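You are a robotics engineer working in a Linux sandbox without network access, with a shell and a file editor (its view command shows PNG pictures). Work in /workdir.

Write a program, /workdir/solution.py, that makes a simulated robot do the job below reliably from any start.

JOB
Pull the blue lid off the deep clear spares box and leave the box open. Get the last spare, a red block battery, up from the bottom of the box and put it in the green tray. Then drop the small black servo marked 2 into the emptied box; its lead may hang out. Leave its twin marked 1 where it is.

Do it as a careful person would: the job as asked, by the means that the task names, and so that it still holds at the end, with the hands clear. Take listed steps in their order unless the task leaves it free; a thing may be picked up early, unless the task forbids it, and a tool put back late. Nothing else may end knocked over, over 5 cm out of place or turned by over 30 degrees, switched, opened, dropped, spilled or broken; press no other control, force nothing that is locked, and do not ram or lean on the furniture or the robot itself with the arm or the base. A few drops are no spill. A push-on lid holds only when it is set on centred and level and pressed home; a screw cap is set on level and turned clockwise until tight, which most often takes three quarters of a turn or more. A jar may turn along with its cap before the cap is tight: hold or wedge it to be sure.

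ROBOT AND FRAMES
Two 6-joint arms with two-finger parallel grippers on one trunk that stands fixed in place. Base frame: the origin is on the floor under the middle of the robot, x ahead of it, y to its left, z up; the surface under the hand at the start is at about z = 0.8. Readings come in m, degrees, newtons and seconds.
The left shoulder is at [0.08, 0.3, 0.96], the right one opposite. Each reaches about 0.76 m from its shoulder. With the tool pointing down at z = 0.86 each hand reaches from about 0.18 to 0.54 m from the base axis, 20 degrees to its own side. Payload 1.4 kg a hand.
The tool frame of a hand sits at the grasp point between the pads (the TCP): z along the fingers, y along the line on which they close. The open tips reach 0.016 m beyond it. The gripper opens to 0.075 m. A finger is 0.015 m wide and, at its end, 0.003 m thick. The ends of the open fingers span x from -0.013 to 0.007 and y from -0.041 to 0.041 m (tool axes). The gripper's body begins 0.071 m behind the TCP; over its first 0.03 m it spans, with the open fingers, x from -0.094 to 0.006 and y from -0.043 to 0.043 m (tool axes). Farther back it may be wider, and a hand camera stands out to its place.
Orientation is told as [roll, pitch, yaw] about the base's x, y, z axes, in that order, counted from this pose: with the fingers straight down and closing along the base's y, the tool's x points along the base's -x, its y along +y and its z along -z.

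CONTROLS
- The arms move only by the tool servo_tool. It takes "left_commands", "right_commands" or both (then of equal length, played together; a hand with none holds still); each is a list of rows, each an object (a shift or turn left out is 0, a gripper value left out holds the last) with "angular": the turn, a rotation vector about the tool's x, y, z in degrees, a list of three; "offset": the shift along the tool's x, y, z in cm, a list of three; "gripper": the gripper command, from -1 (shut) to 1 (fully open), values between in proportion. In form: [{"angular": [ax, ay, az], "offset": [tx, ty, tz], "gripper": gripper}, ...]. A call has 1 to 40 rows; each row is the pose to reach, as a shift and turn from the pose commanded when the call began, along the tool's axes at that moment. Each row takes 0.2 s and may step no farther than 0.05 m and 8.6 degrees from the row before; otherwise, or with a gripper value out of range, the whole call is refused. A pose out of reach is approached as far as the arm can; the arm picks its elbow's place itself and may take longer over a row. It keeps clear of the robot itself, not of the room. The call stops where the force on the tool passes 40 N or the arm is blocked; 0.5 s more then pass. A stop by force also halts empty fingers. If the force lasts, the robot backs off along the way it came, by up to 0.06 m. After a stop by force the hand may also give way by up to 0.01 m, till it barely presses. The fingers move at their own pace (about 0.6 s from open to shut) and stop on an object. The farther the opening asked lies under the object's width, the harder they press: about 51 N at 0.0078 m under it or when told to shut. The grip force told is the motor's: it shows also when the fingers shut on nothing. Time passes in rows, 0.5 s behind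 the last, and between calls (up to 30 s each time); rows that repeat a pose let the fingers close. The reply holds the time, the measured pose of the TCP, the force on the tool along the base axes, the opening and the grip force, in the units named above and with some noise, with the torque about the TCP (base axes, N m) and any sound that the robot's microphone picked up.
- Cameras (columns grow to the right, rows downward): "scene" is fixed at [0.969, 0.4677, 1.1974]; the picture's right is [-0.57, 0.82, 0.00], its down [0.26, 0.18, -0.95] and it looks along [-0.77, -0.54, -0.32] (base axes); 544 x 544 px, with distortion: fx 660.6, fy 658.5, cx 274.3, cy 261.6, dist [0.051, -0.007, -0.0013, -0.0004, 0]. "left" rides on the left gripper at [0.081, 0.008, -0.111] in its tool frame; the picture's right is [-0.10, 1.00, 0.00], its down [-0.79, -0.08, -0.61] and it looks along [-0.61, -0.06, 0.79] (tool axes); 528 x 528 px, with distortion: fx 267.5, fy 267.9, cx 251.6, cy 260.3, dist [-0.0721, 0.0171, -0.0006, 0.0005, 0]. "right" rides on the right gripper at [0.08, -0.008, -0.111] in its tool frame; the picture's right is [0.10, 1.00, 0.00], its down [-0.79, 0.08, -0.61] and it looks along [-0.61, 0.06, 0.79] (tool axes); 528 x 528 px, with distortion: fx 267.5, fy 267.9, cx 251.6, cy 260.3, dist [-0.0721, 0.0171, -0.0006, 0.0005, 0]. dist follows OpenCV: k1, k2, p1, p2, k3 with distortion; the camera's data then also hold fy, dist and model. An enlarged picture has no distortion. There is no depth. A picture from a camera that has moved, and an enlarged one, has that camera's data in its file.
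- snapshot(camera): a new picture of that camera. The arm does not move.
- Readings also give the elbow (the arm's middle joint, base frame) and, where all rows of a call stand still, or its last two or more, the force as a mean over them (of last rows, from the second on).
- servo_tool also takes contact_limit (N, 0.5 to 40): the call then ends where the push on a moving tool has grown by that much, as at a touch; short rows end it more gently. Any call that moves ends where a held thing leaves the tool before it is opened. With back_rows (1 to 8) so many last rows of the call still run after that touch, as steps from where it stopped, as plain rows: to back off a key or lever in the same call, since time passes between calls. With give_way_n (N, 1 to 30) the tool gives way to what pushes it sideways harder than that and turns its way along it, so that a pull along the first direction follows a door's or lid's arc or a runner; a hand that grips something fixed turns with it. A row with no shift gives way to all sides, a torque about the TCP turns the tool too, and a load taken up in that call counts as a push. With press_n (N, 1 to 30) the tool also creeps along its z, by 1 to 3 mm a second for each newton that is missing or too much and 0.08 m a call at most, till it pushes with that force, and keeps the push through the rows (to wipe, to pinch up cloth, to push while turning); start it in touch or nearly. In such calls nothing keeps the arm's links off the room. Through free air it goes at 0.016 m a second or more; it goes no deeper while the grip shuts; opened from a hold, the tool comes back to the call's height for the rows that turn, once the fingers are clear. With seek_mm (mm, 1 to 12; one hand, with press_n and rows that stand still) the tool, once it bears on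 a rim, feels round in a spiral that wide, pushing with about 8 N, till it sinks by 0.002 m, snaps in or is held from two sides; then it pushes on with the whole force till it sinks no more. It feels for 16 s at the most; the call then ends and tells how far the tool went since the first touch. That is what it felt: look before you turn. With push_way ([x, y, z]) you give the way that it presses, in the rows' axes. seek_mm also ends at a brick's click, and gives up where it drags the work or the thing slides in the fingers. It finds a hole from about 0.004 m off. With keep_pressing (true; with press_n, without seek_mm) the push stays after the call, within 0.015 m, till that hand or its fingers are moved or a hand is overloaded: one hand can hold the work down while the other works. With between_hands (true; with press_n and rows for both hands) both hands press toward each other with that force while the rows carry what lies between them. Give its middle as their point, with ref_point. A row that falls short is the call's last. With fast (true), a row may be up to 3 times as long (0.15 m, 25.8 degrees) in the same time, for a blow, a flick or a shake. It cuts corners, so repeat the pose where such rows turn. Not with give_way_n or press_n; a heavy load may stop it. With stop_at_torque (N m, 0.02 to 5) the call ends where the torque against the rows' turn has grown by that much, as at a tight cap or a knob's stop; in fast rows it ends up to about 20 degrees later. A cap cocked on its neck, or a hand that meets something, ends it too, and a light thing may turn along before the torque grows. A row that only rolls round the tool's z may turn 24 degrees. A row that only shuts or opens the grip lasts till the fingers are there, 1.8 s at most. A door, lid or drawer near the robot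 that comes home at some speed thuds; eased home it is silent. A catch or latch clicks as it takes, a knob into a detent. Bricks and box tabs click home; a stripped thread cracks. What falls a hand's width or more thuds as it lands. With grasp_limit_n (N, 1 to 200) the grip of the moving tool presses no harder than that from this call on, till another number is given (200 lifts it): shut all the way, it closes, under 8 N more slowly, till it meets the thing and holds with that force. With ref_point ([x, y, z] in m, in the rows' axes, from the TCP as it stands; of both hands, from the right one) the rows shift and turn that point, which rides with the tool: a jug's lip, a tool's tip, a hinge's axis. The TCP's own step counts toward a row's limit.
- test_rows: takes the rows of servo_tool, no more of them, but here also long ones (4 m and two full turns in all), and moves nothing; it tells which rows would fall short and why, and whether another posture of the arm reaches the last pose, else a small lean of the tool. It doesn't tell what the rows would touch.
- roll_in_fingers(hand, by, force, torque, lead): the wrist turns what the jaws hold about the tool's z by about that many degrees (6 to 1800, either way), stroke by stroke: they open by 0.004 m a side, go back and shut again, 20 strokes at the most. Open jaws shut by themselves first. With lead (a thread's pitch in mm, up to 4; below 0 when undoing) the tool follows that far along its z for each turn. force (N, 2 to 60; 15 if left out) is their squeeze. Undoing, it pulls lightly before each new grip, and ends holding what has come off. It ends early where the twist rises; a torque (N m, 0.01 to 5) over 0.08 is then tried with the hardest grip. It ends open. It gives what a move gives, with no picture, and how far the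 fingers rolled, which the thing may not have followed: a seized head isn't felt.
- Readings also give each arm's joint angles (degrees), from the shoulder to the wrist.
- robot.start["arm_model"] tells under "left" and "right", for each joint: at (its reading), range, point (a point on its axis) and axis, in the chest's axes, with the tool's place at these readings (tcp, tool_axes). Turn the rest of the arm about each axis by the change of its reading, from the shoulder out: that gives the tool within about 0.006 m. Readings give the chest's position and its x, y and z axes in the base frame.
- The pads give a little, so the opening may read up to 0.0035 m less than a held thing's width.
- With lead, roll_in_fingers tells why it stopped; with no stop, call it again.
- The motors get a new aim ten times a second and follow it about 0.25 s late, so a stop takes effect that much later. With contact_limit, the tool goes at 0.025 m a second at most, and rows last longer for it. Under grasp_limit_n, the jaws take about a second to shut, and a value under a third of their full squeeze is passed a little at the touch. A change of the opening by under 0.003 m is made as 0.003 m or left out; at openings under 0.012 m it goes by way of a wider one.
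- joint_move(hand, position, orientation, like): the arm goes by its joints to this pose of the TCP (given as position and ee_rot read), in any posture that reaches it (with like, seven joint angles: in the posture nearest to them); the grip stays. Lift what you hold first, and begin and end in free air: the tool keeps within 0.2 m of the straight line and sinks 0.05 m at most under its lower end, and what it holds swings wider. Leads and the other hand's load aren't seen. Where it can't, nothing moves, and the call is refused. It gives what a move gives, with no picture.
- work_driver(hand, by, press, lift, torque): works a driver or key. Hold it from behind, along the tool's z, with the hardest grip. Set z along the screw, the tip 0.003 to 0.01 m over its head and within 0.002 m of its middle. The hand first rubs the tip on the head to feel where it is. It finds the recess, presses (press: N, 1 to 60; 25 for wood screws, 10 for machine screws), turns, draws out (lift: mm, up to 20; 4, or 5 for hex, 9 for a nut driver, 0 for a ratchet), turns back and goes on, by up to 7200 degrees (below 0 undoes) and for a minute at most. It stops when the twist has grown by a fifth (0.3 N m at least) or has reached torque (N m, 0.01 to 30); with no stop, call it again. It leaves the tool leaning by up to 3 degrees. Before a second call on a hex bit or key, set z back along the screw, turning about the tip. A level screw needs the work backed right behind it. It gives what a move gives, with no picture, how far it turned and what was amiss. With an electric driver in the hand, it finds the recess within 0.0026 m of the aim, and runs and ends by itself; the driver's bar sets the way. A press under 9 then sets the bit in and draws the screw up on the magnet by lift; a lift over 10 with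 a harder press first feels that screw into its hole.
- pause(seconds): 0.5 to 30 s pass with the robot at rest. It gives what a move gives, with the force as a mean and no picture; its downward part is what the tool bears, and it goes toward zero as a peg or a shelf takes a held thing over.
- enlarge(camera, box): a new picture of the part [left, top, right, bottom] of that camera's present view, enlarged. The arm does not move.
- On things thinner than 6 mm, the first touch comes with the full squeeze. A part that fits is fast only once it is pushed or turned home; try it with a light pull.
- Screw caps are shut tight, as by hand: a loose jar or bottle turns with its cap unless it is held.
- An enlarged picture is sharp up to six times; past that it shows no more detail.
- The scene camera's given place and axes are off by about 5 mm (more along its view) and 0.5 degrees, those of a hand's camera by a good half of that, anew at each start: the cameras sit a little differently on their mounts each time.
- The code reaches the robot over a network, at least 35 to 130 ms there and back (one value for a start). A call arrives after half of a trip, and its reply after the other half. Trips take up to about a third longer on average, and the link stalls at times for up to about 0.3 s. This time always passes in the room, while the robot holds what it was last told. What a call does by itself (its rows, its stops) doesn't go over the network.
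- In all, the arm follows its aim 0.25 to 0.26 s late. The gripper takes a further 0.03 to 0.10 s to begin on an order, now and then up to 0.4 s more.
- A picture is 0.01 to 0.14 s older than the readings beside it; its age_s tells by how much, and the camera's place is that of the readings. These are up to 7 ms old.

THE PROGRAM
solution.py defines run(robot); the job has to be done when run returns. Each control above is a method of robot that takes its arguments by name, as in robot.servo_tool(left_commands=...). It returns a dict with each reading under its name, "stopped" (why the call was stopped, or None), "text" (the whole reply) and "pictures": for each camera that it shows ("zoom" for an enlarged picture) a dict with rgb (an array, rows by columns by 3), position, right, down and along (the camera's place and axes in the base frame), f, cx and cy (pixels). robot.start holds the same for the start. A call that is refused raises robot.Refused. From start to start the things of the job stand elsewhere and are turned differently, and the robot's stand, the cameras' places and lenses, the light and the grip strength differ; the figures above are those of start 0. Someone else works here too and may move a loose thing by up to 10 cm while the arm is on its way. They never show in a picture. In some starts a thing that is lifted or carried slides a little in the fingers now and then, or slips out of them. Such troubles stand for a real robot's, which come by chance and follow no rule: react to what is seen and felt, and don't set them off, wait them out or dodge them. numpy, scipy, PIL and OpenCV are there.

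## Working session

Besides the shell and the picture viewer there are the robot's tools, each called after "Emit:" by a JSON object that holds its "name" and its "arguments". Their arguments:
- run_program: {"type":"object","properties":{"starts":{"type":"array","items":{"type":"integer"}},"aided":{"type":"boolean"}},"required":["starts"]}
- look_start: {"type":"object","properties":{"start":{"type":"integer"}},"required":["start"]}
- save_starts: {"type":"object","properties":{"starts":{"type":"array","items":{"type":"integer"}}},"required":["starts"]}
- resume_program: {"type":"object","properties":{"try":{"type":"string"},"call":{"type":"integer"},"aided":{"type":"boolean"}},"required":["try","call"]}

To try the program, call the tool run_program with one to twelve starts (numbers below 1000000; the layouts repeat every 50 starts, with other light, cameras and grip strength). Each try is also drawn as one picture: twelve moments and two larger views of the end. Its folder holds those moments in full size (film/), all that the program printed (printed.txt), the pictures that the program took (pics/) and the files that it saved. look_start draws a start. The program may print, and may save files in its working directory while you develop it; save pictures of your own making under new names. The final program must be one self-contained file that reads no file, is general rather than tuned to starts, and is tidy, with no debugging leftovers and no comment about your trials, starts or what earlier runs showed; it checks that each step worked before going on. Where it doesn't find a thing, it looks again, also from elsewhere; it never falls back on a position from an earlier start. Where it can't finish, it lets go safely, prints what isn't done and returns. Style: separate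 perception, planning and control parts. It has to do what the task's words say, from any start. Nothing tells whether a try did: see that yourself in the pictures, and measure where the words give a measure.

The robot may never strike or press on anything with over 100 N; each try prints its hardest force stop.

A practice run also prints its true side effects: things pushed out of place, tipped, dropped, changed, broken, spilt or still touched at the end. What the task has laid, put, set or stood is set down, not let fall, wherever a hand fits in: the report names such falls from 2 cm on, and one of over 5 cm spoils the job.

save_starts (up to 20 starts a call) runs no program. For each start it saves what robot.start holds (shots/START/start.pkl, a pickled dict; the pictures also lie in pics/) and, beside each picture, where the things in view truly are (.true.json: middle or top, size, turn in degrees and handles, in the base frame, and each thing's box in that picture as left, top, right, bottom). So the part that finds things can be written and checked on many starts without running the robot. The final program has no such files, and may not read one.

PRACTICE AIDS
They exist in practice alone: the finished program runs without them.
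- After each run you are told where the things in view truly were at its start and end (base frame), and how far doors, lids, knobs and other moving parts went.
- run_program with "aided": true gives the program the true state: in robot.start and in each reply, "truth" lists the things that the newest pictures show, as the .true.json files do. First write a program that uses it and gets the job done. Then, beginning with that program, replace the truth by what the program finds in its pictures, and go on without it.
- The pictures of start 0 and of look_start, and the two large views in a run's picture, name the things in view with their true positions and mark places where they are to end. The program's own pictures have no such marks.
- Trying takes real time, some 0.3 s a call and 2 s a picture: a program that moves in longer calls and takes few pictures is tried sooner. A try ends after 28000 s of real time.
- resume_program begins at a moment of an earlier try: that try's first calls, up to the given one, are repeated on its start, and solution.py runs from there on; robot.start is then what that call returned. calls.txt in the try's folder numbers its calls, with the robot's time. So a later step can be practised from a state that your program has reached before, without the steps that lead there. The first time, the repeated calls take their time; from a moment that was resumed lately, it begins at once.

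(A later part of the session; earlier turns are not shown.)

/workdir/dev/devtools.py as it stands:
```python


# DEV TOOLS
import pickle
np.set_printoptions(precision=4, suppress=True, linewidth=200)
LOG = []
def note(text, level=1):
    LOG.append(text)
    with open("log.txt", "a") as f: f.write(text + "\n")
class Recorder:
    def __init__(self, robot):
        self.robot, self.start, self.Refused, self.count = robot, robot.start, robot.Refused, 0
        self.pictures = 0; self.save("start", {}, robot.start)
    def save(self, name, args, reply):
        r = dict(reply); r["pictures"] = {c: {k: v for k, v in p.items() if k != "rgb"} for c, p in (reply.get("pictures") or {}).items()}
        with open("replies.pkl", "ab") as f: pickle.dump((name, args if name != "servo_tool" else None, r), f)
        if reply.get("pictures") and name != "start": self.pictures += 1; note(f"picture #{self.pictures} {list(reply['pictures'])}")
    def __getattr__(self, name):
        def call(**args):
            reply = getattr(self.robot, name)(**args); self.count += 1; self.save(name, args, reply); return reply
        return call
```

```bash
cd /workdir && wc -l src/*.py && cat build.sh && cat src/1_geometry.py
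```

```text
  308 src/1_geometry.py
  614 src/2_perception.py
  295 src/3_planning.py
  237 src/4_control.py
  374 src/5_job.py
 1828 total
#!/bin/bash
# build.sh dev [job file] | final
cd /workdir
if [ "$1" = final ]; then cat src/1_*.py src/2_*.py src/3_*.py src/4_*.py src/5_*.py | grep -v '# DEV' > solution.py
else cat src/1_*.py dev/devtools.py src/2_*.py src/3_*.py src/4_*.py ${2:-src/5_job.py} > solution.py; fi
python3 -m py_compile solution.py && wc -l solution.py
"""Open the spares box, put its battery in the tray and put servo 2 in the box.

The parts, in order: geometry, perception, planning, control, the job.
Lengths are in metres and angles in degrees, in the base frame unless a note says otherwise.
A pose is a pair (position, axes); the place of a thing is (x, y, z, yaw, pitch, roll).
"""
import copy
from contextlib import suppress
from dataclasses import dataclass, replace
from functools import partial
from itertools import product

import cv2
import numpy as np
from scipy import ndimage
from scipy.optimize import least_squares
from scipy.spatial.transform import Rotation

# ======================================================================================
# Geometry
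# ======================================================================================

HANDS = ("left", "right")
OTHER = {"left": "right", "right": "left"}
TABLE = 0.8
UP = np.array([0.0, 0.0, 1.0])
FINGERS_DOWN = np.diag([-1.0, 1.0, -1.0])
FULL_OPENING = 0.075
JOINTS = [0, 1, 3, 4, 5, 6]  # the entries of a joint reading that move


def turn(axis, angle):
    """Rotation matrices about a base axis, for one angle or an array of them."""
    i, j = {"x": (1, 2), "y": (2, 0), "z": (0, 1)}[axis]
    angle = np.radians(angle)
    matrix = np.zeros(np.shape(angle) + (3, 3))
    matrix[..., 3 - i - j, 3 - i - j] = 1
    matrix[..., i, i] = matrix[..., j, j] = np.cos(angle)
    matrix[..., j, i] = np.sin(angle)
    matrix[..., i, j] = -np.sin(angle)
    return matrix


def attitude(heading, tilt, roll=0.0):
    """Tool axes for fingers that lean from straight down toward a heading, then roll."""
    return turn("z", heading) @ turn("y", -np.asarray(tilt)) @ FINGERS_DOWN @ turn("z", roll)


def rotate(axes, vector):
    return np.einsum("...ij,...j->...i", axes, vector)


def inverse(axes):
    return np.swapaxes(axes, -1, -2)


def rotation_vector(axes):
    return Rotation.from_matrix(axes).as_rotvec(degrees=True)


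def from_rotation_vector(vector):
    return Rotation.from_rotvec(vector, degrees=True).as_matrix()


def norm(vectors):
    return np.linalg.norm(vectors, axis=-1)


def bearing(vector):
    return np.degrees(np.arctan2(vector[..., 1], vector[..., 0]))


def wrap(angle, period=360):
    return (angle + period / 2) % period - period / 2


def combinations(*ranges):
    """Every combination of the given values, as one flat array for each range."""
    return [a.ravel() for a in np.meshgrid(*[np.asarray(r, float) for r in ranges], indexing="ij")]


def shifted(pose, shift):
    return pose[0] + shift, pose[1]


def straight_path(start, end, steps):
    """Evenly spaced poses from just after one pose up to another."""
    share = np.arange(1, steps + 1)[:, None] / steps
    swing = rotation_vector(start[1].T @ end[1])
    return start[0] + share * (end[0] - start[0]), start[1] @ from_rotation_vector(share * swing)


def subdivided(corners, parts):
    """Points along a closed line, so many to each of its sides."""
    share = (np.arange(parts)[:, None] + 0.5) / parts
    sides = np.roll(corners, -1, axis=0) - corners
    return (corners[:, None] + share * sides[:, None]).reshape(-1, corners.shape[1])


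def ring(half, radius, z, steps=8):
    """Points round a rectangle with rounded corners."""
    points = []
    for quarter, side in enumerate([(1, 1), (-1, 1), (-1, -1), (1, -1)]):
        angle = np.linspace(0, np.pi / 2, steps) + quarter * np.pi / 2
        centre = (np.asarray(half) - radius) * side
        points.append(centre + radius * np.c_[np.cos(angle), np.sin(angle)])
    return np.c_[np.vstack(points), np.full(4 * steps, z)]


@dataclass(frozen=True)
class Shape:
    """A block or an open vessel with rounded corners, its long side along its own x."""

    half: tuple  # half length and half width at the top
    radius: float
    height: float
    taper: float = 0.0  # how much the half sizes shrink toward the bottom
    bevel: float = 0.0  # radius of the top edge
    wall: float = 0.0  # wall thickness of a vessel; none for a block
    floor: float = 0.0

    def hull(self):
        half = np.array(self.half)
        rings = [ring(half - self.taper, self.radius, 0.0)]
        for angle in np.radians([0, 30, 60, 90] if self.bevel else [0]):
            inset = self.bevel * (1 - np.cos(angle))
            z = self.height - self.bevel * (1 - np.sin(angle))
            rings.append(ring(half - inset, self.radius - inset, z))
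        return np.vstack(rings)

    def skin(self):
        """Points all round the bottom and the top edge."""
        edge = subdivided(ring(self.half, self.radius, 0.0, 3), 3)
        return np.vstack([edge, edge + self.height * UP])

    def face(self):
        """Points all over the top."""
        edge = subdivided(ring(self.half, self.radius, self.height, 3), 3)
        return np.vstack([edge * [share, share, 1] for share in np.linspace(0, 1, 6)])

    def beside(self, points):
        """Signed distance of points from the side wall, seen from above."""
        depth = np.clip(1 - points[..., 2] / self.height, 0, 1)
        over = np.abs(points[..., :2]) - self.half + self.radius + self.taper * depth[..., None]
        return norm(np.maximum(over, 0)) + np.minimum(over.max(-1), 0) - self.radius

    def distance(self, points):
        side, above = self.beside(points), points[..., 2] - self.height
        gap = np.abs(side + self.wall / 2) - self.wall / 2 if self.wall else side
        gap = np.where((gap > 0) & (above > 0), np.hypot(gap, above), np.maximum(gap, above))
        return np.where(side < 0, np.minimum(gap, points[..., 2] - self.floor), gap)


class Body:
    """A shape at a place."""

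    def __init__(self, shape, place):
        self.shape, self.place = shape, np.array(place, float)
        self.position, self.yaw = self.place[:3], self.place[3]
        self.axes = turn("z", place[3]) @ turn("y", place[4]) @ turn("x", place[5])
        self.middle = self.to_base([0, 0, shape.height / 2])

    def upright(self):
        """The body set level, with its middle and its lowest point where they are."""
        lowest = self.to_base(self.shape.skin())[:, 2].min()
        return Body(self.shape, [*self.middle[:2], max(lowest, TABLE), self.yaw, 0, 0])

    def to_base(self, points):
        return self.position + np.asarray(points, float) @ self.axes.T

    def to_own(self, points):
        return (np.asarray(points, float) - self.position) @ self.axes

    def pose_to_base(self, pose):
        return self.to_base(pose[0]), self.axes @ pose[1]

    def pose_to_own(self, pose):
        return self.to_own(pose[0]), self.axes.T @ pose[1]

    def beside(self, points):
        return self.shape.beside(self.to_own(points))

    def distance(self, points):
        return self.shape.distance(self.to_own(points))


BOX = Shape((0.081, 0.045), 0.026, 0.061, taper=0.008, wall=0.005, floor=0.004)
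LID = Shape((0.085, 0.049), 0.030, 0.017, bevel=0.003)
LID_SEAT = 0.051  # height of the lid's lower edge on the shut box
LID_RECESS = 0.010  # height of the lid's sunken middle over its lower edge
LID_RIM = (0.079, 0.043)  # half length and half width of the raised rim round that middle
TRAY = Shape((0.075, 0.050), 0.008, 0.0215, taper=0.002, wall=0.006, floor=0.003)
BATTERY_SHAPES = [Shape((0.013, 0.0088), 0.002, 0.046),  # upright, flat and on edge
                  Shape((0.023, 0.013), 0.001, 0.0175), Shape((0.023, 0.0088), 0.001, 0.026)]
SERVO = Shape((0.0113, 0.012), 0.001, 0.012)  # x runs along its label, toward the teal end
SERVO_CASES = [Shape((0.013, 0.0113), 0.003, 0.012),  # its rough bulk: flat, on edge and on end
               Shape((0.013, 0.006), 0.003, 0.0225), Shape((0.0113, 0.006), 0.003, 0.026)]
ROBOT_BAR = Body(Shape((0.15, 0.4), 0.001, 0.11), (0, 0, TABLE, 0, 0, 0))

PAD = np.array([0.0, 0.0, 0.006])  # the middle between the ends of the pads, in tool axes
FINGERTIP = np.array([0.005, 0.0, 0.014])  # between the corners that reach lowest
CAMERA_HOUSING = np.array([0.087, 0.008, -0.122])  # of the left hand; the right one mirrors it


def finger_points(opening):
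    """Points on the outside of both fingers, in tool axes."""
    points = []
    for z in (0.016, 0.008, 0.0, -0.012, -0.024, -0.036, -0.05):
        front = -0.005 - 0.93 * (0.016 - z)
        thickness = np.interp(z, (-0.05, -0.012, 0.016), (0.027, 0.0075, 0.0028))
        for x, share in ((0.007, 0), (0.007, 1), (front / 2, 0.8), (front, 0), (front, 0.5)):
            points += [(x, side * (opening / 2 + share * thickness), z) for side in (-1, 1)]
    return np.array(points)


def camera_points(hand):
    centre = CAMERA_HOUSING * [1, 1 if hand == "left" else -1, 1]
    corners = np.array(combinations(*[(-0.011, 0, 0.011)] * 3)).T @ turn("y", -37.6).T
    stalk = np.linspace([0.0, 0.0, -0.12], centre, 5)
    return np.vstack([centre + corners, stalk])


def hand_points(hand, opening):
    """Points on the outside of a whole hand up to its wrist, in tool axes."""
    body = np.array(combinations((-0.097, -0.045, 0.007), (-0.045, 0, 0.045), (-0.052, -0.09))).T
    wrist = np.array(combinations((-0.08, -0.01), (-0.035, 0.035), (-0.14, -0.2))).T
    return np.vstack([finger_points(opening), body, wrist, camera_points(hand)])


def carried(pose, points):
    """Points given in tool axes, in the base frame, for one pose or an array of poses."""
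    return np.asarray(pose[0])[..., None, :] + points @ inverse(pose[1])


class Kinematics:
    """One arm: a turret, three pitch joints in one plane, and a two-joint wrist."""

    def __init__(self, start, hand):
        model = start["arm_model"][hand]
        at = np.array(model["at"], float)[JOINTS]
        point = np.array(model["point"], float)[JOINTS] + start["chest position"]
        roll_axis = np.array(model["axis"][6], float)
        tcp = np.array(model["tcp"], float) + start["chest position"]
        axes = Rotation.from_matrix(np.array(model["tool_axes"]).T).as_matrix()
        cross = point[5] + roll_axis * ((point[4] - point[5]) @ roll_axis)
        self.side = 1 if hand == "left" else -1  # the right arm's joints mirror the left's
        self.limits = np.array(model["range"], float)[JOINTS]
        self.base = point[0] * [1, 1, 0]
        self.cross = axes.T @ (cross - tcp)  # where the wrist's two axes meet, in tool axes
        plane = ((np.vstack([point[1:4], cross]) - self.base) @ turn("z", -self.side * at[0]))[:, [2, 0]]
        links = np.diff(plane, axis=0)
        self.shoulder, self.lengths = plane[0], norm(links)
        self.zero = wrap(bearing(links) - np.cumsum(at[1:4]))
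        self.straight_elbow = self.zero[0] - self.zero[1]

    def forward(self, joints):
        joints = np.asarray(joints, float)
        pitch = np.cumsum(joints[..., 1:4], axis=-1)
        slope = np.radians(pitch + self.zero)
        height = self.shoulder[0] + np.cos(slope) @ self.lengths
        reach = self.shoulder[1] + np.sin(slope) @ self.lengths
        turret = turn("z", -self.side * joints[..., 0])
        wrist = turn("x", self.side * (joints[..., 4] - 90)) @ turn("z", self.side * joints[..., 5])
        axes = turret @ turn("y", pitch[..., 2] - 180) @ wrist @ FINGERS_DOWN
        cross = self.base + rotate(turret, np.stack([reach, 0 * reach, height], axis=-1))
        return cross - axes @ self.cross, axes

    def solve(self, pose):
        """Joint angles with the elbow up; out of reach, the elbow reads straighter than straight."""
        position, axes = pose
        cross = position + axes @ self.cross - self.base
        heading = bearing(cross)
        wrist = turn("z", -heading) @ axes @ FINGERS_DOWN
        pitch = 180 + np.degrees(np.arctan2(wrist[..., 0, 2], wrist[..., 2, 2]))
        sway = -np.degrees(np.arcsin(np.clip(wrist[..., 1, 2], -1, 1)))
        roll = np.degrees(np.arctan2(wrist[..., 1, 0], wrist[..., 1, 1]))
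        upper, fore, last = self.lengths
        slope = np.radians(pitch + self.zero[2])
        rise = cross[..., 2] - self.shoulder[0] - last * np.cos(slope)
        reach = norm(cross[..., :2]) - self.shoulder[1] - last * np.sin(slope)
        cosine = (rise ** 2 + reach ** 2 - upper ** 2 - fore ** 2) / (2 * upper * fore)
        bend = np.arccos(np.clip(cosine, -1, 1))
        lean = np.arctan2(reach, rise) - np.arctan2(fore * np.sin(bend), upper + fore * np.cos(bend))
        shoulder = np.degrees(lean) - self.zero[0]
        elbow = np.degrees(bend - np.sqrt(2 * np.maximum(cosine - 1, 0))) + self.straight_elbow
        return np.stack([-self.side * heading, wrap(shoulder), elbow, wrap(pitch - shoulder - elbow),
                         90 + self.side * sway, self.side * roll], axis=-1)

    def reach(self, pose, bend):
        """Like solve, but stops short of a pose where the elbow would keep less than so much bend."""
        position, axes = pose
        step = rotate(turn("z", bearing(position - self.base)), [0.001, 0, 0])
        for _ in range(100):
            joints = self.solve((position, axes))
            short = joints[..., 2:3] < self.straight_elbow + bend
            if not short.any():
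                break
            position = position - step * short
        return joints

    def fit(self, joints, pose):
        """The joint angles that agree best with a joint reading and a finer pose reading."""
        positions, axes = self.forward(joints + np.vstack([np.zeros(6), 0.01 * np.eye(6)]))
        miss = np.c_[(positions - pose[0]) / 0.0001, rotation_vector(axes @ pose[1].T) / 0.15]
        slopes = np.vstack([(miss[1:] - miss[0]).T / 0.01, np.eye(6) / 0.15])
        return joints - np.linalg.lstsq(slopes, np.r_[miss[0], np.zeros(6)], rcond=None)[0]
```

```bash
cd /workdir && cat src/4_control.py
```

```text
# ======================================================================================
# Control
# ======================================================================================

DEAD_BAND = np.array([0.22, 0.8, 0.45, 0.35, 0.35, 0.38])  # how far each joint trails its aim
EMPTY = 0.004  # fingers that shut farther than this hold nothing
CLEAR_HEIGHT = 0.11  # over the table, from which a hand may set out in any direction


class Link:
    """The robot, with the readings of its latest reply and the pose that each hand was told last."""

    def __init__(self, robot):
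        self.robot, self.readings, self.sounds = robot, robot.start, []
        self.aims = {hand: self.read_pose(hand) for hand in HANDS}

    def read_pose(self, hand):
        axes = Rotation.from_euler("xyz", self.readings[hand + "_ee_rot"], degrees=True).as_matrix()
        return np.array(self.readings[hand + "_position"]), axes @ FINGERS_DOWN

    def play(self, hand, rows, opening):
        """Sends poses in one call; it is a setback if the call ends early."""
        position, axes = self.aims[hand]
        grip = {} if opening is None else {"gripper": float(np.clip(2 * opening / FULL_OPENING - 1, -1, 1))}
        commands = [{"offset": (100 * (row[0] - position) @ axes).tolist(),
                     "angular": rotation_vector(axes.T @ row[1]).tolist(), **grip} for row in rows]
        self.readings, self.aims[hand] = self.robot.servo_tool(**{hand + "_commands": commands}), rows[-1]
        lines = self.readings["text"].splitlines()
        self.sounds += [line for line in lines if "heard" in line]
        trouble = self.readings["stopped"] or next((line for line in lines if "out of reach" in line), None)
        if trouble:
            note(f"{self.readings['time']} TROUBLE {trouble}")  # DEV
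            self.anchor()
            raise Setback(trouble)

    def anchor(self):
        """Tells both hands to stay where they are, so that their aims are known again."""
        for hand in HANDS:
            self.aims[hand] = self.read_pose(hand)
            position, orientation, like = (self.readings[f"{hand}_{name}"]
                                           for name in ("position", "ee_rot", "joint angles"))
            with suppress(self.robot.Refused):
                self.readings = self.robot.joint_move(hand=hand, position=position, orientation=orientation, like=like)

    def has_heard(self, sound):
        return any(sound in line for line in self.sounds)

    def snapshot(self, camera):
        return self.robot.snapshot(camera=camera)["pictures"][camera]

    def enlarge(self, camera, box):
        return self.robot.enlarge(camera=camera, box=[int(side) for side in box])["pictures"]["zoom"]


class Arm:
    """Moves one hand to true poses, making up for reading errors and joint friction."""

    def __init__(self, link, world, hand):
        self.link, self.world, self.hand = link, world, hand
        self.kinematics = world.kinematics[hand]
        self.bands = np.array([DEAD_BAND, DEAD_BAND])  # for rising and for falling angles

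    @property
    def aim(self):
        return self.link.aims[self.hand]

    def read(self, name):
        return self.link.readings[f"{self.hand}_{name}"]

    def read_joints(self):
        return self.kinematics.fit(np.array(self.read("joint angles"))[JOINTS], self.link.read_pose(self.hand))

    def joints(self):
        return self.read_joints() + self.world.offsets(self.hand)

    def pose(self):
        return self.kinematics.forward(self.joints())

    def reach(self, poses):
        """True joint angles for poses, with the elbow bent enough in truth and by its reading."""
        return self.kinematics.reach(poses, max(16 + self.world.offsets(self.hand)[2], 10))

    def command(self, poses, opening=None):
        """Plays poses as the robot reads them, in as many rows and calls as that takes."""
        rows, last = [], self.aim
        for pose in zip(*poses):
            size = max(norm(pose[0] - last[0]) / 0.04, norm(rotation_vector(last[1].T @ pose[1])) / 7)
            rows += zip(*straight_path(last, pose, int(size) + 1))
            last = pose
        while rows:
            turns = rotation_vector(self.aim[1].T @ np.array([pose[1] for pose in rows[:40]]))
            count = max(1, int(np.cumprod(norm(turns) < 90).sum()))
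            self.link.play(self.hand, rows[:count], opening)
            note(self.status(), 2)  # DEV
            rows = rows[count:]

    def status(self):  # DEV
        p, R = self.pose()  # DEV
        heard = [l for l in self.link.readings['text'].split('\n') if 'heard' in l]  # DEV
        return f"{self.link.readings['time']:.1f} {self.hand[0]} {p.round(4)} F={self.read('force')} op={self.read('opening')} gf={self.read('gripper_force')} q={self.read_joints().round(0)} {self.link.readings['stopped'] or ''} {heard or ''}"  # DEV
        # DEV
    def follow(self, path, opening=None):
        """Goes through true joint angles, each aim leading by its joint's dead band."""
        reached, way, aims = self.joints(), np.zeros(6), []
        for joints in path:
            moves = np.abs(joints - reached) > 0.04
            way, reached = np.where(moves, np.sign(joints - reached), way), np.where(moves, joints, reached)
            aims.append(joints - self.world.offsets(self.hand) + way * np.where(way > 0, *self.bands))
        aims = np.array(aims + aims[-1:])
        self.command(self.kinematics.forward(aims), opening)
        stretched = aims[-1, 2] < self.kinematics.straight_elbow + 30
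        if not stretched and norm(self.pose()[0] - self.kinematics.forward(path[-1])[0]) < 0.005:
            lag = np.clip((aims[-1] - self.read_joints()) * way, 0, 2 * DEAD_BAND)
            self.bands += 0.3 * (lag - self.bands) * [way > 0, way < 0]

    def line(self, pose, step=0.02):
        start = self.pose()
        size = max(norm(pose[0] - start[0]), norm(rotation_vector(start[1].T @ pose[1])) / 250)
        self.follow(self.reach(straight_path(start, pose, int(size / step) + 1)))

    def settle(self, pose):
        """Goes to a pose in free air, and corrects the remaining miss."""
        for _ in range(3):
            self.line(pose)
            if norm(self.pose()[0] - pose[0]) < 0.0012:
                break

    def descend(self, pose):
        """Comes down to a pose, and aims a little lower while friction leaves the hand above it."""
        self.line(pose, 0.003)
        if norm(self.pose()[0] - pose[0]) > 0.015:
            raise Setback(f"something is in the way of the {self.hand} hand")
        for _ in range(2):
            above = self.pose()[0][2] - pose[0][2]
            if above > 0.001:
                self.nudge(-min(above, 0.005) * UP)

    def nudge(self, shift, rows=2):
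        """Shifts the aim, wherever the hand has got to; what holds the hand back is pushed on."""
        self.command(straight_path(self.aim, shifted(self.aim, shift), rows))

    def grip(self, opening):
        self.command(straight_path(self.aim, self.aim, 6), opening)
        return self.read("opening")

    def relax(self):
        """Stops pushing: aims at where the hand has got to."""
        self.follow([self.joints()])


class Hands:
    """Both arms and what they carry."""

    def __init__(self, link, world, planner):
        self.world, self.planner = world, planner
        self.arms = {hand: Arm(link, world, hand) for hand in HANDS}
        self.loads, self.parked = {}, set()

    def __getitem__(self, hand):
        return self.arms[hand]

    def holder_of(self, name):
        return next((hand for hand, load in self.loads.items() if load.name == name), None)

    def travel(self, hand, pose, opening=FULL_OPENING):
        """Goes to a pose clear of everything; an empty hand sets its opening on the way."""
        arm, load = self[hand], self.loads.get(hand)
        if load:
            shell, opening = np.vstack([hand_points(hand, arm.read("opening")), load.skin()]), None
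        else:
            shell = hand_points(hand, max(opening, arm.read("opening")))
        self.parked.discard(hand)
        arm.follow(self.planner.route(hand, arm.joints(), arm.reach(pose), shell), opening)
        self.check_load(hand)

    def park(self, hand):
        if hand not in self.parked:
            self.travel(hand, self.planner.parking(hand))
            self.parked.add(hand)

    def make_way_for(self, hand):
        self.park(OTHER[hand])

    def rise_to(self, hand, height):
        """Takes a hand straight up until it is so high over the table."""
        pose = self[hand].pose()
        if pose[0][2] < TABLE + height:
            self[hand].line(shifted(pose, (TABLE + height - pose[0][2]) * UP), 0.008)
        self.check_load(hand)

    def shut_on(self, name, grasp):
        width = self[grasp.hand].grip(0)
        if not grasp.widths[0] < width < grasp.widths[1]:
            self[grasp.hand].grip(grasp.opening)
            self.world.touched(name)
            raise Setback(f"the fingers have missed the {name}")

    def take_up(self, name, grasp, pose=None):
        """Counts a thing as part of the hand that has shut on it, at a pose in the thing's frame."""
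        body = self.world.body(name)
        pose = pose or body.pose_to_own(self[grasp.hand].pose())
        self.loads[grasp.hand] = Load(name, body, replace(grasp, pose=pose))
        self.world.lose(name, body.middle)

    def check_load(self, hand):
        if hand in self.loads and self[hand].read("opening") < EMPTY:
            load = self.loads.pop(hand)
            self.world.lose(load.name, load.held_at(self[hand].pose()).middle)
            raise Setback(f"the {load.name} has slipped out of the {hand} hand")

    def lower(self, hand, pose, press):
        """Brings the load straight down to a pose, and aims so far beyond it."""
        arm = self[hand]
        arm.line(shifted(pose, 0.012 * UP), 0.006)
        self.check_load(hand)
        arm.line(shifted(pose, -press * UP), 0.003)
        self.check_load(hand)

    def let_go(self, hand):
        """Opens the fingers and withdraws upward; gives the load as it should have been left."""
        load = self.loads.pop(hand)
        body = load.held_at(self[hand].pose())
        self.world.lose(load.name, body.middle)
        self[hand].relax()
        self[hand].grip(load.grasp.opening)
        self.rise_to(hand, CLEAR_HEIGHT)
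        return body

    def recover(self):
        """Brings both hands up into free air after a setback, with their loads held fast."""
        for hand in HANDS:
            if hand in self.loads:
                self[hand].grip(0)
            with suppress(Setback):
                self.rise_to(hand, CLEAR_HEIGHT)
```

```bash
cd /workdir && cat src/5_job.py
```

```text
# ======================================================================================
# Looking around
# ======================================================================================

OUTLOOKS = [(1.0, 0, 25), (1.15, -30, 35), (1.4, 30, 15)]  # distance factor, swing and slant
SEARCH_SPOTS = [("left", 0.65, 0.08), ("left", 0.42, 0.15), ("right", 0.42, -0.15),
                ("left", 0.45, 0.38), ("right", 0.45, -0.38), ("right", 0.62, -0.15)]


class Eyes:
    """Takes the hand cameras to where they show a thing, and keeps the world up to date."""

    def __init__(self, link, world, planner, hands):
        self.link, self.world, self.planner, self.hands = link, world, planner, hands

    def view(self, hand, picture):
        return self.world.hand_view(picture, hand, self.hands[hand].read_joints())

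    def look(self, hand):
        self.world.wide_views.append(self.view(hand, self.link.snapshot(hand)))
        return self.world.wide_views[-1]

    def sight(self, hand, name):
        """Looks for a thing from where the hand is; a small one is looked at enlarged."""
        view = self.look(hand)
        if name not in World.CLUES:
            return self.world.sight(view, name)
        for box in self.world.close_ups(view, name):
            close_up = self.view(hand, self.link.enlarge(hand, box))
            outcome = self.world.sight(close_up, name)
            if name == "servo":
                self.world.sight(close_up, "twin")
            if outcome != MISSED:
                return outcome
        return MISSED

    def confirm(self, hand, name):
        """The thing as seen from where the hand is; it must still be in its place."""
        if self.sight(hand, name) != STEADY:
            raise Setback(f"the {name} is no longer where it was")
        return self.world.body(name)

    def aim(self, hand, target, distance, swing=0, slant=25):
        self.hands.make_way_for(hand)
        self.hands.travel(hand, self.planner.viewpoint(hand, target, distance, swing, slant))

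    def revisit(self, hand, name, distance):
        """Looks where a thing should be, from other sides too, until a look bears its place out."""
        for farther, swing, slant in OUTLOOKS:
            spot = self.world.whereabouts(name)
            if spot is None:
                break
            self.aim(hand, spot, distance * farther, swing, slant)
            if self.sight(hand, name) == STEADY:
                return True
        return False

    def find(self, hand, name, distance=0.25):
        """A thing as borne out by a hand's camera; if need be, both hands search the table."""
        if self.revisit(hand, name, distance):
            return self.world.body(name)
        for searcher, x, y in SEARCH_SPOTS:
            self.aim(searcher, np.array([x, y, TABLE]), 0.33, slant=30)
            if self.sight(searcher, name) != MISSED and self.revisit(hand, name, distance):
                return self.world.body(name)
        raise Setback(f"the {name} is not to be seen")

    def take_in_start(self):
        pictures = self.link.robot.start["pictures"]
        views = [self.world.scene_view(pictures["scene"])] + [self.view(hand, pictures[hand]) for hand in HANDS]
        self.world.wide_views += views
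        for view, name in product(views, ("lid", "tray")):
            self.world.sight(view, name)


# ======================================================================================
# The job
# ======================================================================================

TRIES = 8


class Job:
    def __init__(self, robot):
        self.link = Link(robot)
        self.world = World(robot.start, {hand: Kinematics(robot.start, hand) for hand in HANDS})
        self.planner = Planner(self.world)
        self.hands = Hands(self.link, self.world, self.planner)
        self.eyes = Eyes(self.link, self.world, self.planner, self.hands)
        self.hidden_from_above = set()
        self.troubles = (Setback, robot.Refused)

    def persist(self, step, tries=TRIES):
        """Repeats a step until it has seen its own success; tells whether it has."""
        for _ in range(tries):
            try:
                step()
                return True
            except self.troubles as trouble:
                print(f"Setback: {trouble}.")
                note(f"SETBACK {trouble}")  # DEV
            with suppress(*self.troubles):
                self.hands.recover()
        return False

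    def survey(self):
        """Finds the things of the job, and with them how far the arms' readings are off."""
        self.eyes.take_in_start()
        for hand in HANDS:
            self.hands.rise_to(hand, 0.16)
        self.eyes.aim("left", np.array([0.45, 0.35, TABLE]), 0.33)
        self.eyes.sight("left", "tray")
        self.eyes.find("left", "tray")
        self.eyes.find("left", "servo")
        self.eyes.aim("left", self.eyes.find("left", "lid", 0.3).middle, 0.25, -30, 50)
        self.eyes.sight("left", "lid")

    def approach(self, name, grasp, offset, back=0.0):
        """Hovers over a thing, looks at it once more, and gives the pose that grasps it.

        A thing that does not show from there is looked for afresh; if it was only hidden
        behind the fingers, the earlier looks have to do.
        """
        before = self.world.body(name)
        hover = before.pose_to_base(grasp.pose)
        self.hands.travel(grasp.hand, shifted(hover, offset - back * hover[1][:, 2]), grasp.opening)
        if self.eyes.sight(grasp.hand, name) == MISSED and name not in self.hidden_from_above:
            self.hidden_from_above.add(name)
            raise Setback(f"the {name} does not show under the hand")
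        after = self.world.body(name)
        if after.shape != before.shape or norm(after.middle - before.middle) > 0.015 \
                or norm(rotation_vector(before.axes.T @ after.axes)) > 10:
            raise Setback(f"the {name} is no longer where it was")
        return after.pose_to_base(grasp.pose)

    def deliver(self, hand, vessel, plan, up, press):
        """Carries the load over a vessel, looks that it is still there, lowers the load and lets go."""
        load = self.hands.loads[hand]
        self.hands.make_way_for(hand)
        self.hands.travel(hand, shifted(plan(load), up * UP))
        if self.eyes.sight(hand, vessel) != STEADY:
            self.eyes.find(hand, vessel)
            self.hands.travel(hand, shifted(plan(load), up * UP))
        self.hands.lower(hand, plan(load), press)
        self.eyes.look(hand)  # DEV
        self.hands.let_go(hand)

    # The lid

    def open_box(self):
        if not self.world.lid_is_loose:
            self.pull_lid()
        if not self.persist(self.put_lid_aside, 4) and self.lid_is_in_the_way():
            raise Setback("the lid is still in the way")
        self.eyes.find("right", "box")

    def lid_is_in_the_way(self):
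        if "lid" not in self.world.known:
            return bool(self.hands.holder_of("lid"))
        return self.world.body("box").beside(self.world.body("lid").to_base(LID.face())).min() < -0.012

    def put_lid_aside(self):
        if not self.hands.holder_of("lid"):
            if self.lid_is_aside():
                return
            self.lift_loose_lid()
        self.hands.make_way_for(self.hands.holder_of("lid"))
        self.lay_lid(self.hands.holder_of("lid"))
        if not self.lid_is_aside():
            raise Setback("the lid does not lie flat on the table")

    def lid_is_aside(self):
        """Looks whether the lid lies flat on the table, on none of the other things."""
        hand = "left" if self.world.whereabouts("lid")[1] > 0 else "right"
        face = self.eyes.find(hand, "lid").to_base(LID.face())
        self.world.sight(self.world.wide_views[-1], "tray")
        return (face[:, 2].max() < TABLE + LID.height + 0.01
                and all(body.beside(face).min() > 0 for body in self.world.bodies("lid")))

    def pull_lid(self):
        """One hand holds the box while the other pulls the lid off and lays it down."""
        lid = self.eyes.find("right", "lid")
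        holder, end, pinch = self.planner.lid_pull()
        note(f"pull plan {holder, end, pinch.hand}")  # DEV
        self.hands.make_way_for(holder)
        self.hands.travel(holder, self.planner.hold(lid, end, HOLD_READY + 0.01, 0.13))
        self.hands[holder].settle(self.planner.hold(self.eyes.confirm(holder, "lid"), end, HOLD_READY, 0.03))
        try:
            self.hold_box(holder, end)
            self.pinch_lid(pinch, 0.007)
            self.pop_lid(holder, pinch)
            self.lay_lid(pinch.hand)
        finally:
            with suppress(Setback):
                self.hands.rise_to(pinch.hand, CLEAR_HEIGHT)
            self.leave_box(holder)

    def hold_box(self, hand, end):
        """Slides the open fingers along the sides of the box, which they only just span, and shuts them."""
        arm = self.hands[hand]
        for distances in ((0.088, 0.08), (0.074, 0.068, 0.063, HOLD_HOME - 0.004)):
            lid = self.eyes.confirm(hand, "lid")
            for distance in distances:
                arm.line(self.planner.hold(lid, end, distance), 0.003)
            self.world.touched("lid")
        along, across, _ = self.eyes.confirm(hand, "lid").to_own(arm.pose()[0])
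        note(f"hold {end * along:.4f} {across:.4f}")  # DEV
        if end * along > HOLD_HOME + 0.0018 or abs(across) > 0.0011:
            raise Setback("the fingers have not got round the box")
        self.hands.shut_on("lid", Grasp(hand, arm.pose(), FULL_OPENING, (0.06, FULL_OPENING)))
        arm.relax()
        self.world.touched("lid")
        self.world.expect("box", BOX_STANDING, self.eyes.confirm(hand, "lid").place)

    def pinch_lid(self, pinch, press):
        arm, normal = self.hands[pinch.hand], self.world.body("lid").axes[:, 2]
        pose = self.approach("lid", pinch, 0.02 * normal, 0.035)
        arm.settle(shifted(pose, 0.013 * normal))
        arm.line(shifted(pose, -press * normal), 0.003)
        self.hands.shut_on("lid", pinch)

    def pop_lid(self, holder, pinch):
        """Holds the box down and pulls the lid off; failing that, sets everything back and lets go."""
        arm, start = self.hands[pinch.hand], self.hands[pinch.hand].pose()
        try:
            self.hands[holder].nudge(-0.01 * UP, 3)
            self.tug(arm, self.hands[holder])
        except Setback:
            if self.link.has_heard("pop"):
                self.world.loosen_lid()
            self.world.touched("lid")
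            arm.line(start, 0.004)
            arm.grip(pinch.opening)
            raise
        self.world.loosen_lid()
        self.hands.take_up("lid", pinch, pinch.pose)
        arm.nudge(0.02 * UP, 5)
        self.hands.check_load(pinch.hand)

    def tug(self, puller, holder):
        """Pulls upward, harder step by step, until the lid gives."""
        free = puller.pose()[0][2] + 0.025
        for _ in range(22):
            puller.nudge(0.004 * UP)
            if self.link.has_heard("pop"):
                return
            if puller.read("opening") < EMPTY or holder.read("opening") < 0.06:
                break
            if puller.pose()[0][2] > free:
                return
        raise Setback("the lid has not come off")

    def lift_loose_lid(self):
        pinch = self.planner.loose_lid_pinch()
        self.hands.make_way_for(pinch.hand)
        self.pinch_lid(pinch, 0.002)
        self.hands.take_up("lid", pinch, pinch.pose)
        self.hands.rise_to(pinch.hand, self.hands[pinch.hand].pose()[0][2] - TABLE + 0.05)

    def lay_lid(self, hand):
        box, servo = self.world.body("box"), self.world.whereabouts("servo")
        rest = self.planner.lid_rest(self.hands.loads[hand], self.hands[OTHER[hand]].pose()[0],
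                                     [servo, (servo + box.position) / 2])
        note(f"lid rest {rest[0]}")  # DEV
        self.hands.travel(hand, shifted(rest, 0.03 * UP))
        self.hands.lower(hand, rest, 0.005)
        self.world.expect("lid", LID_LYING, self.hands.let_go(hand).place)

    def leave_box(self, hand):
        """Draws the open fingers off the box, and feels whether it has stuck between them."""
        arm = self.hands[hand]
        arm.relax()
        hold = arm.pose()
        for last_try in (False, False, True):
            arm.grip(FULL_OPENING)
            arm.follow(arm.reach(self.planner.release(hold)))
            if arm.grip(0.064) < 0.068 or last_try:
                break
            arm.line(hold, 0.004)
        self.hands.rise_to(hand, CLEAR_HEIGHT)
        self.world.touched("box" if "box" in self.world.known else "lid")

    # The battery

    def move_battery(self):
        if not self.hands.holder_of("battery"):
            self.world.hints.setdefault("battery", self.world.body("box").middle)
            self.eyes.find("right", "battery", 0.22)
            if self.battery_is_in_tray():
                return
            self.take_battery()
        hand = self.hands.holder_of("battery")
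        self.deliver(hand, "tray", self.planner.tray_rest, 0.05, 0.005)
        self.eyes.find(hand, "battery")
        self.eyes.find(hand, "tray")
        if not self.battery_is_in_tray():
            raise Setback("the battery has not stayed in the tray")

    def battery_is_in_tray(self):
        return self.world.body("tray").beside(self.world.body("battery").middle) < -TRAY.wall

    def take_battery(self):
        self.eyes.find(self.planner.battery_grasp().hand, "battery", 0.22)
        self.world.sight(self.world.wide_views[-1], "box")
        grasp = self.planner.battery_grasp()
        note(f"battery grasp {grasp.hand} {grasp.opening}")  # DEV
        self.hands.make_way_for(grasp.hand)
        pose = self.approach("battery", grasp, 0.055 * UP)
        self.hands[grasp.hand].settle(shifted(pose, 0.04 * UP))
        self.hands[grasp.hand].descend(pose)
        self.hands.shut_on("battery", grasp)
        self.hands.take_up("battery", grasp)
        self.hands.rise_to(grasp.hand, CLEAR_HEIGHT)

    # The servo

    def move_servo(self):
        if not self.hands.holder_of("servo"):
            if "servo" in self.world.hints and self.servo_is_in_box():
                return
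            self.take_servo()
        self.deliver(self.hands.holder_of("servo"), "box", self.planner.box_drop, 0.09, 0)
        if not self.servo_is_in_box():
            raise Setback("the servo has not stayed in the box")

    def servo_is_in_box(self):
        """Looks straight down into the box for the servo's case, and failing that, for the servo anywhere."""
        self.eyes.aim("right", self.world.body("box").middle, 0.22, slant=0)
        view = self.eyes.look("right")
        if self.world.sight(view, "box") == MISSED:
            self.eyes.find("right", "box")
        spots = [spot for _, spot in case_patches(view.aim(self.world.belief))]
        note(f"cases {np.array(spots)}")  # DEV
        box = self.world.body("box")
        return any(box.beside(spot) < 0 for spot in spots) or box.beside(self.eyes.find("left", "servo").middle) < 0

    def take_servo(self):
        self.eyes.find("left", "box")
        self.eyes.find("left", "servo", 0.22)
        grasp = self.planner.servo_grasp()
        self.hands.make_way_for(grasp.hand)
        pose = self.approach("servo", grasp, 0.045 * UP, 0.015)
        self.hands[grasp.hand].settle(shifted(pose, 0.016 * UP))
        self.hands[grasp.hand].descend(shifted(pose, -0.001 * UP))
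        self.hands.shut_on("servo", grasp)
        self.hands.take_up("servo", grasp)
        self.hands.rise_to(grasp.hand, CLEAR_HEIGHT)
        self.eyes.look(grasp.hand)  # DEV

    # The end

    def withdraw(self):
        """Puts back whatever is still held, and takes both hands clear."""
        for hand, load in list(self.hands.loads.items()):
            pose = load.body.pose_to_base(load.grasp.pose)
            self.hands.make_way_for(hand)
            self.hands.travel(hand, shifted(pose, 0.06 * UP))
            self.hands.lower(hand, pose, 0)
            self.hands.let_go(hand)
        for hand in HANDS:
            self.hands.park(hand)


def run(robot):
    robot = Recorder(robot)  # DEV
    job = Job(robot)
    steps = [(job.survey, "finding the things"), (job.open_box, "opening the box"),
             (job.move_battery, "putting the battery in the tray"), (job.move_servo, "putting servo 2 in the box")]
    while steps and job.persist(steps[0][0]):
        steps.pop(0)
    job.persist(job.withdraw)
    print("Not done: " + ", ".join(what for _, what in steps) + "." if steps else "The job is done.")
```

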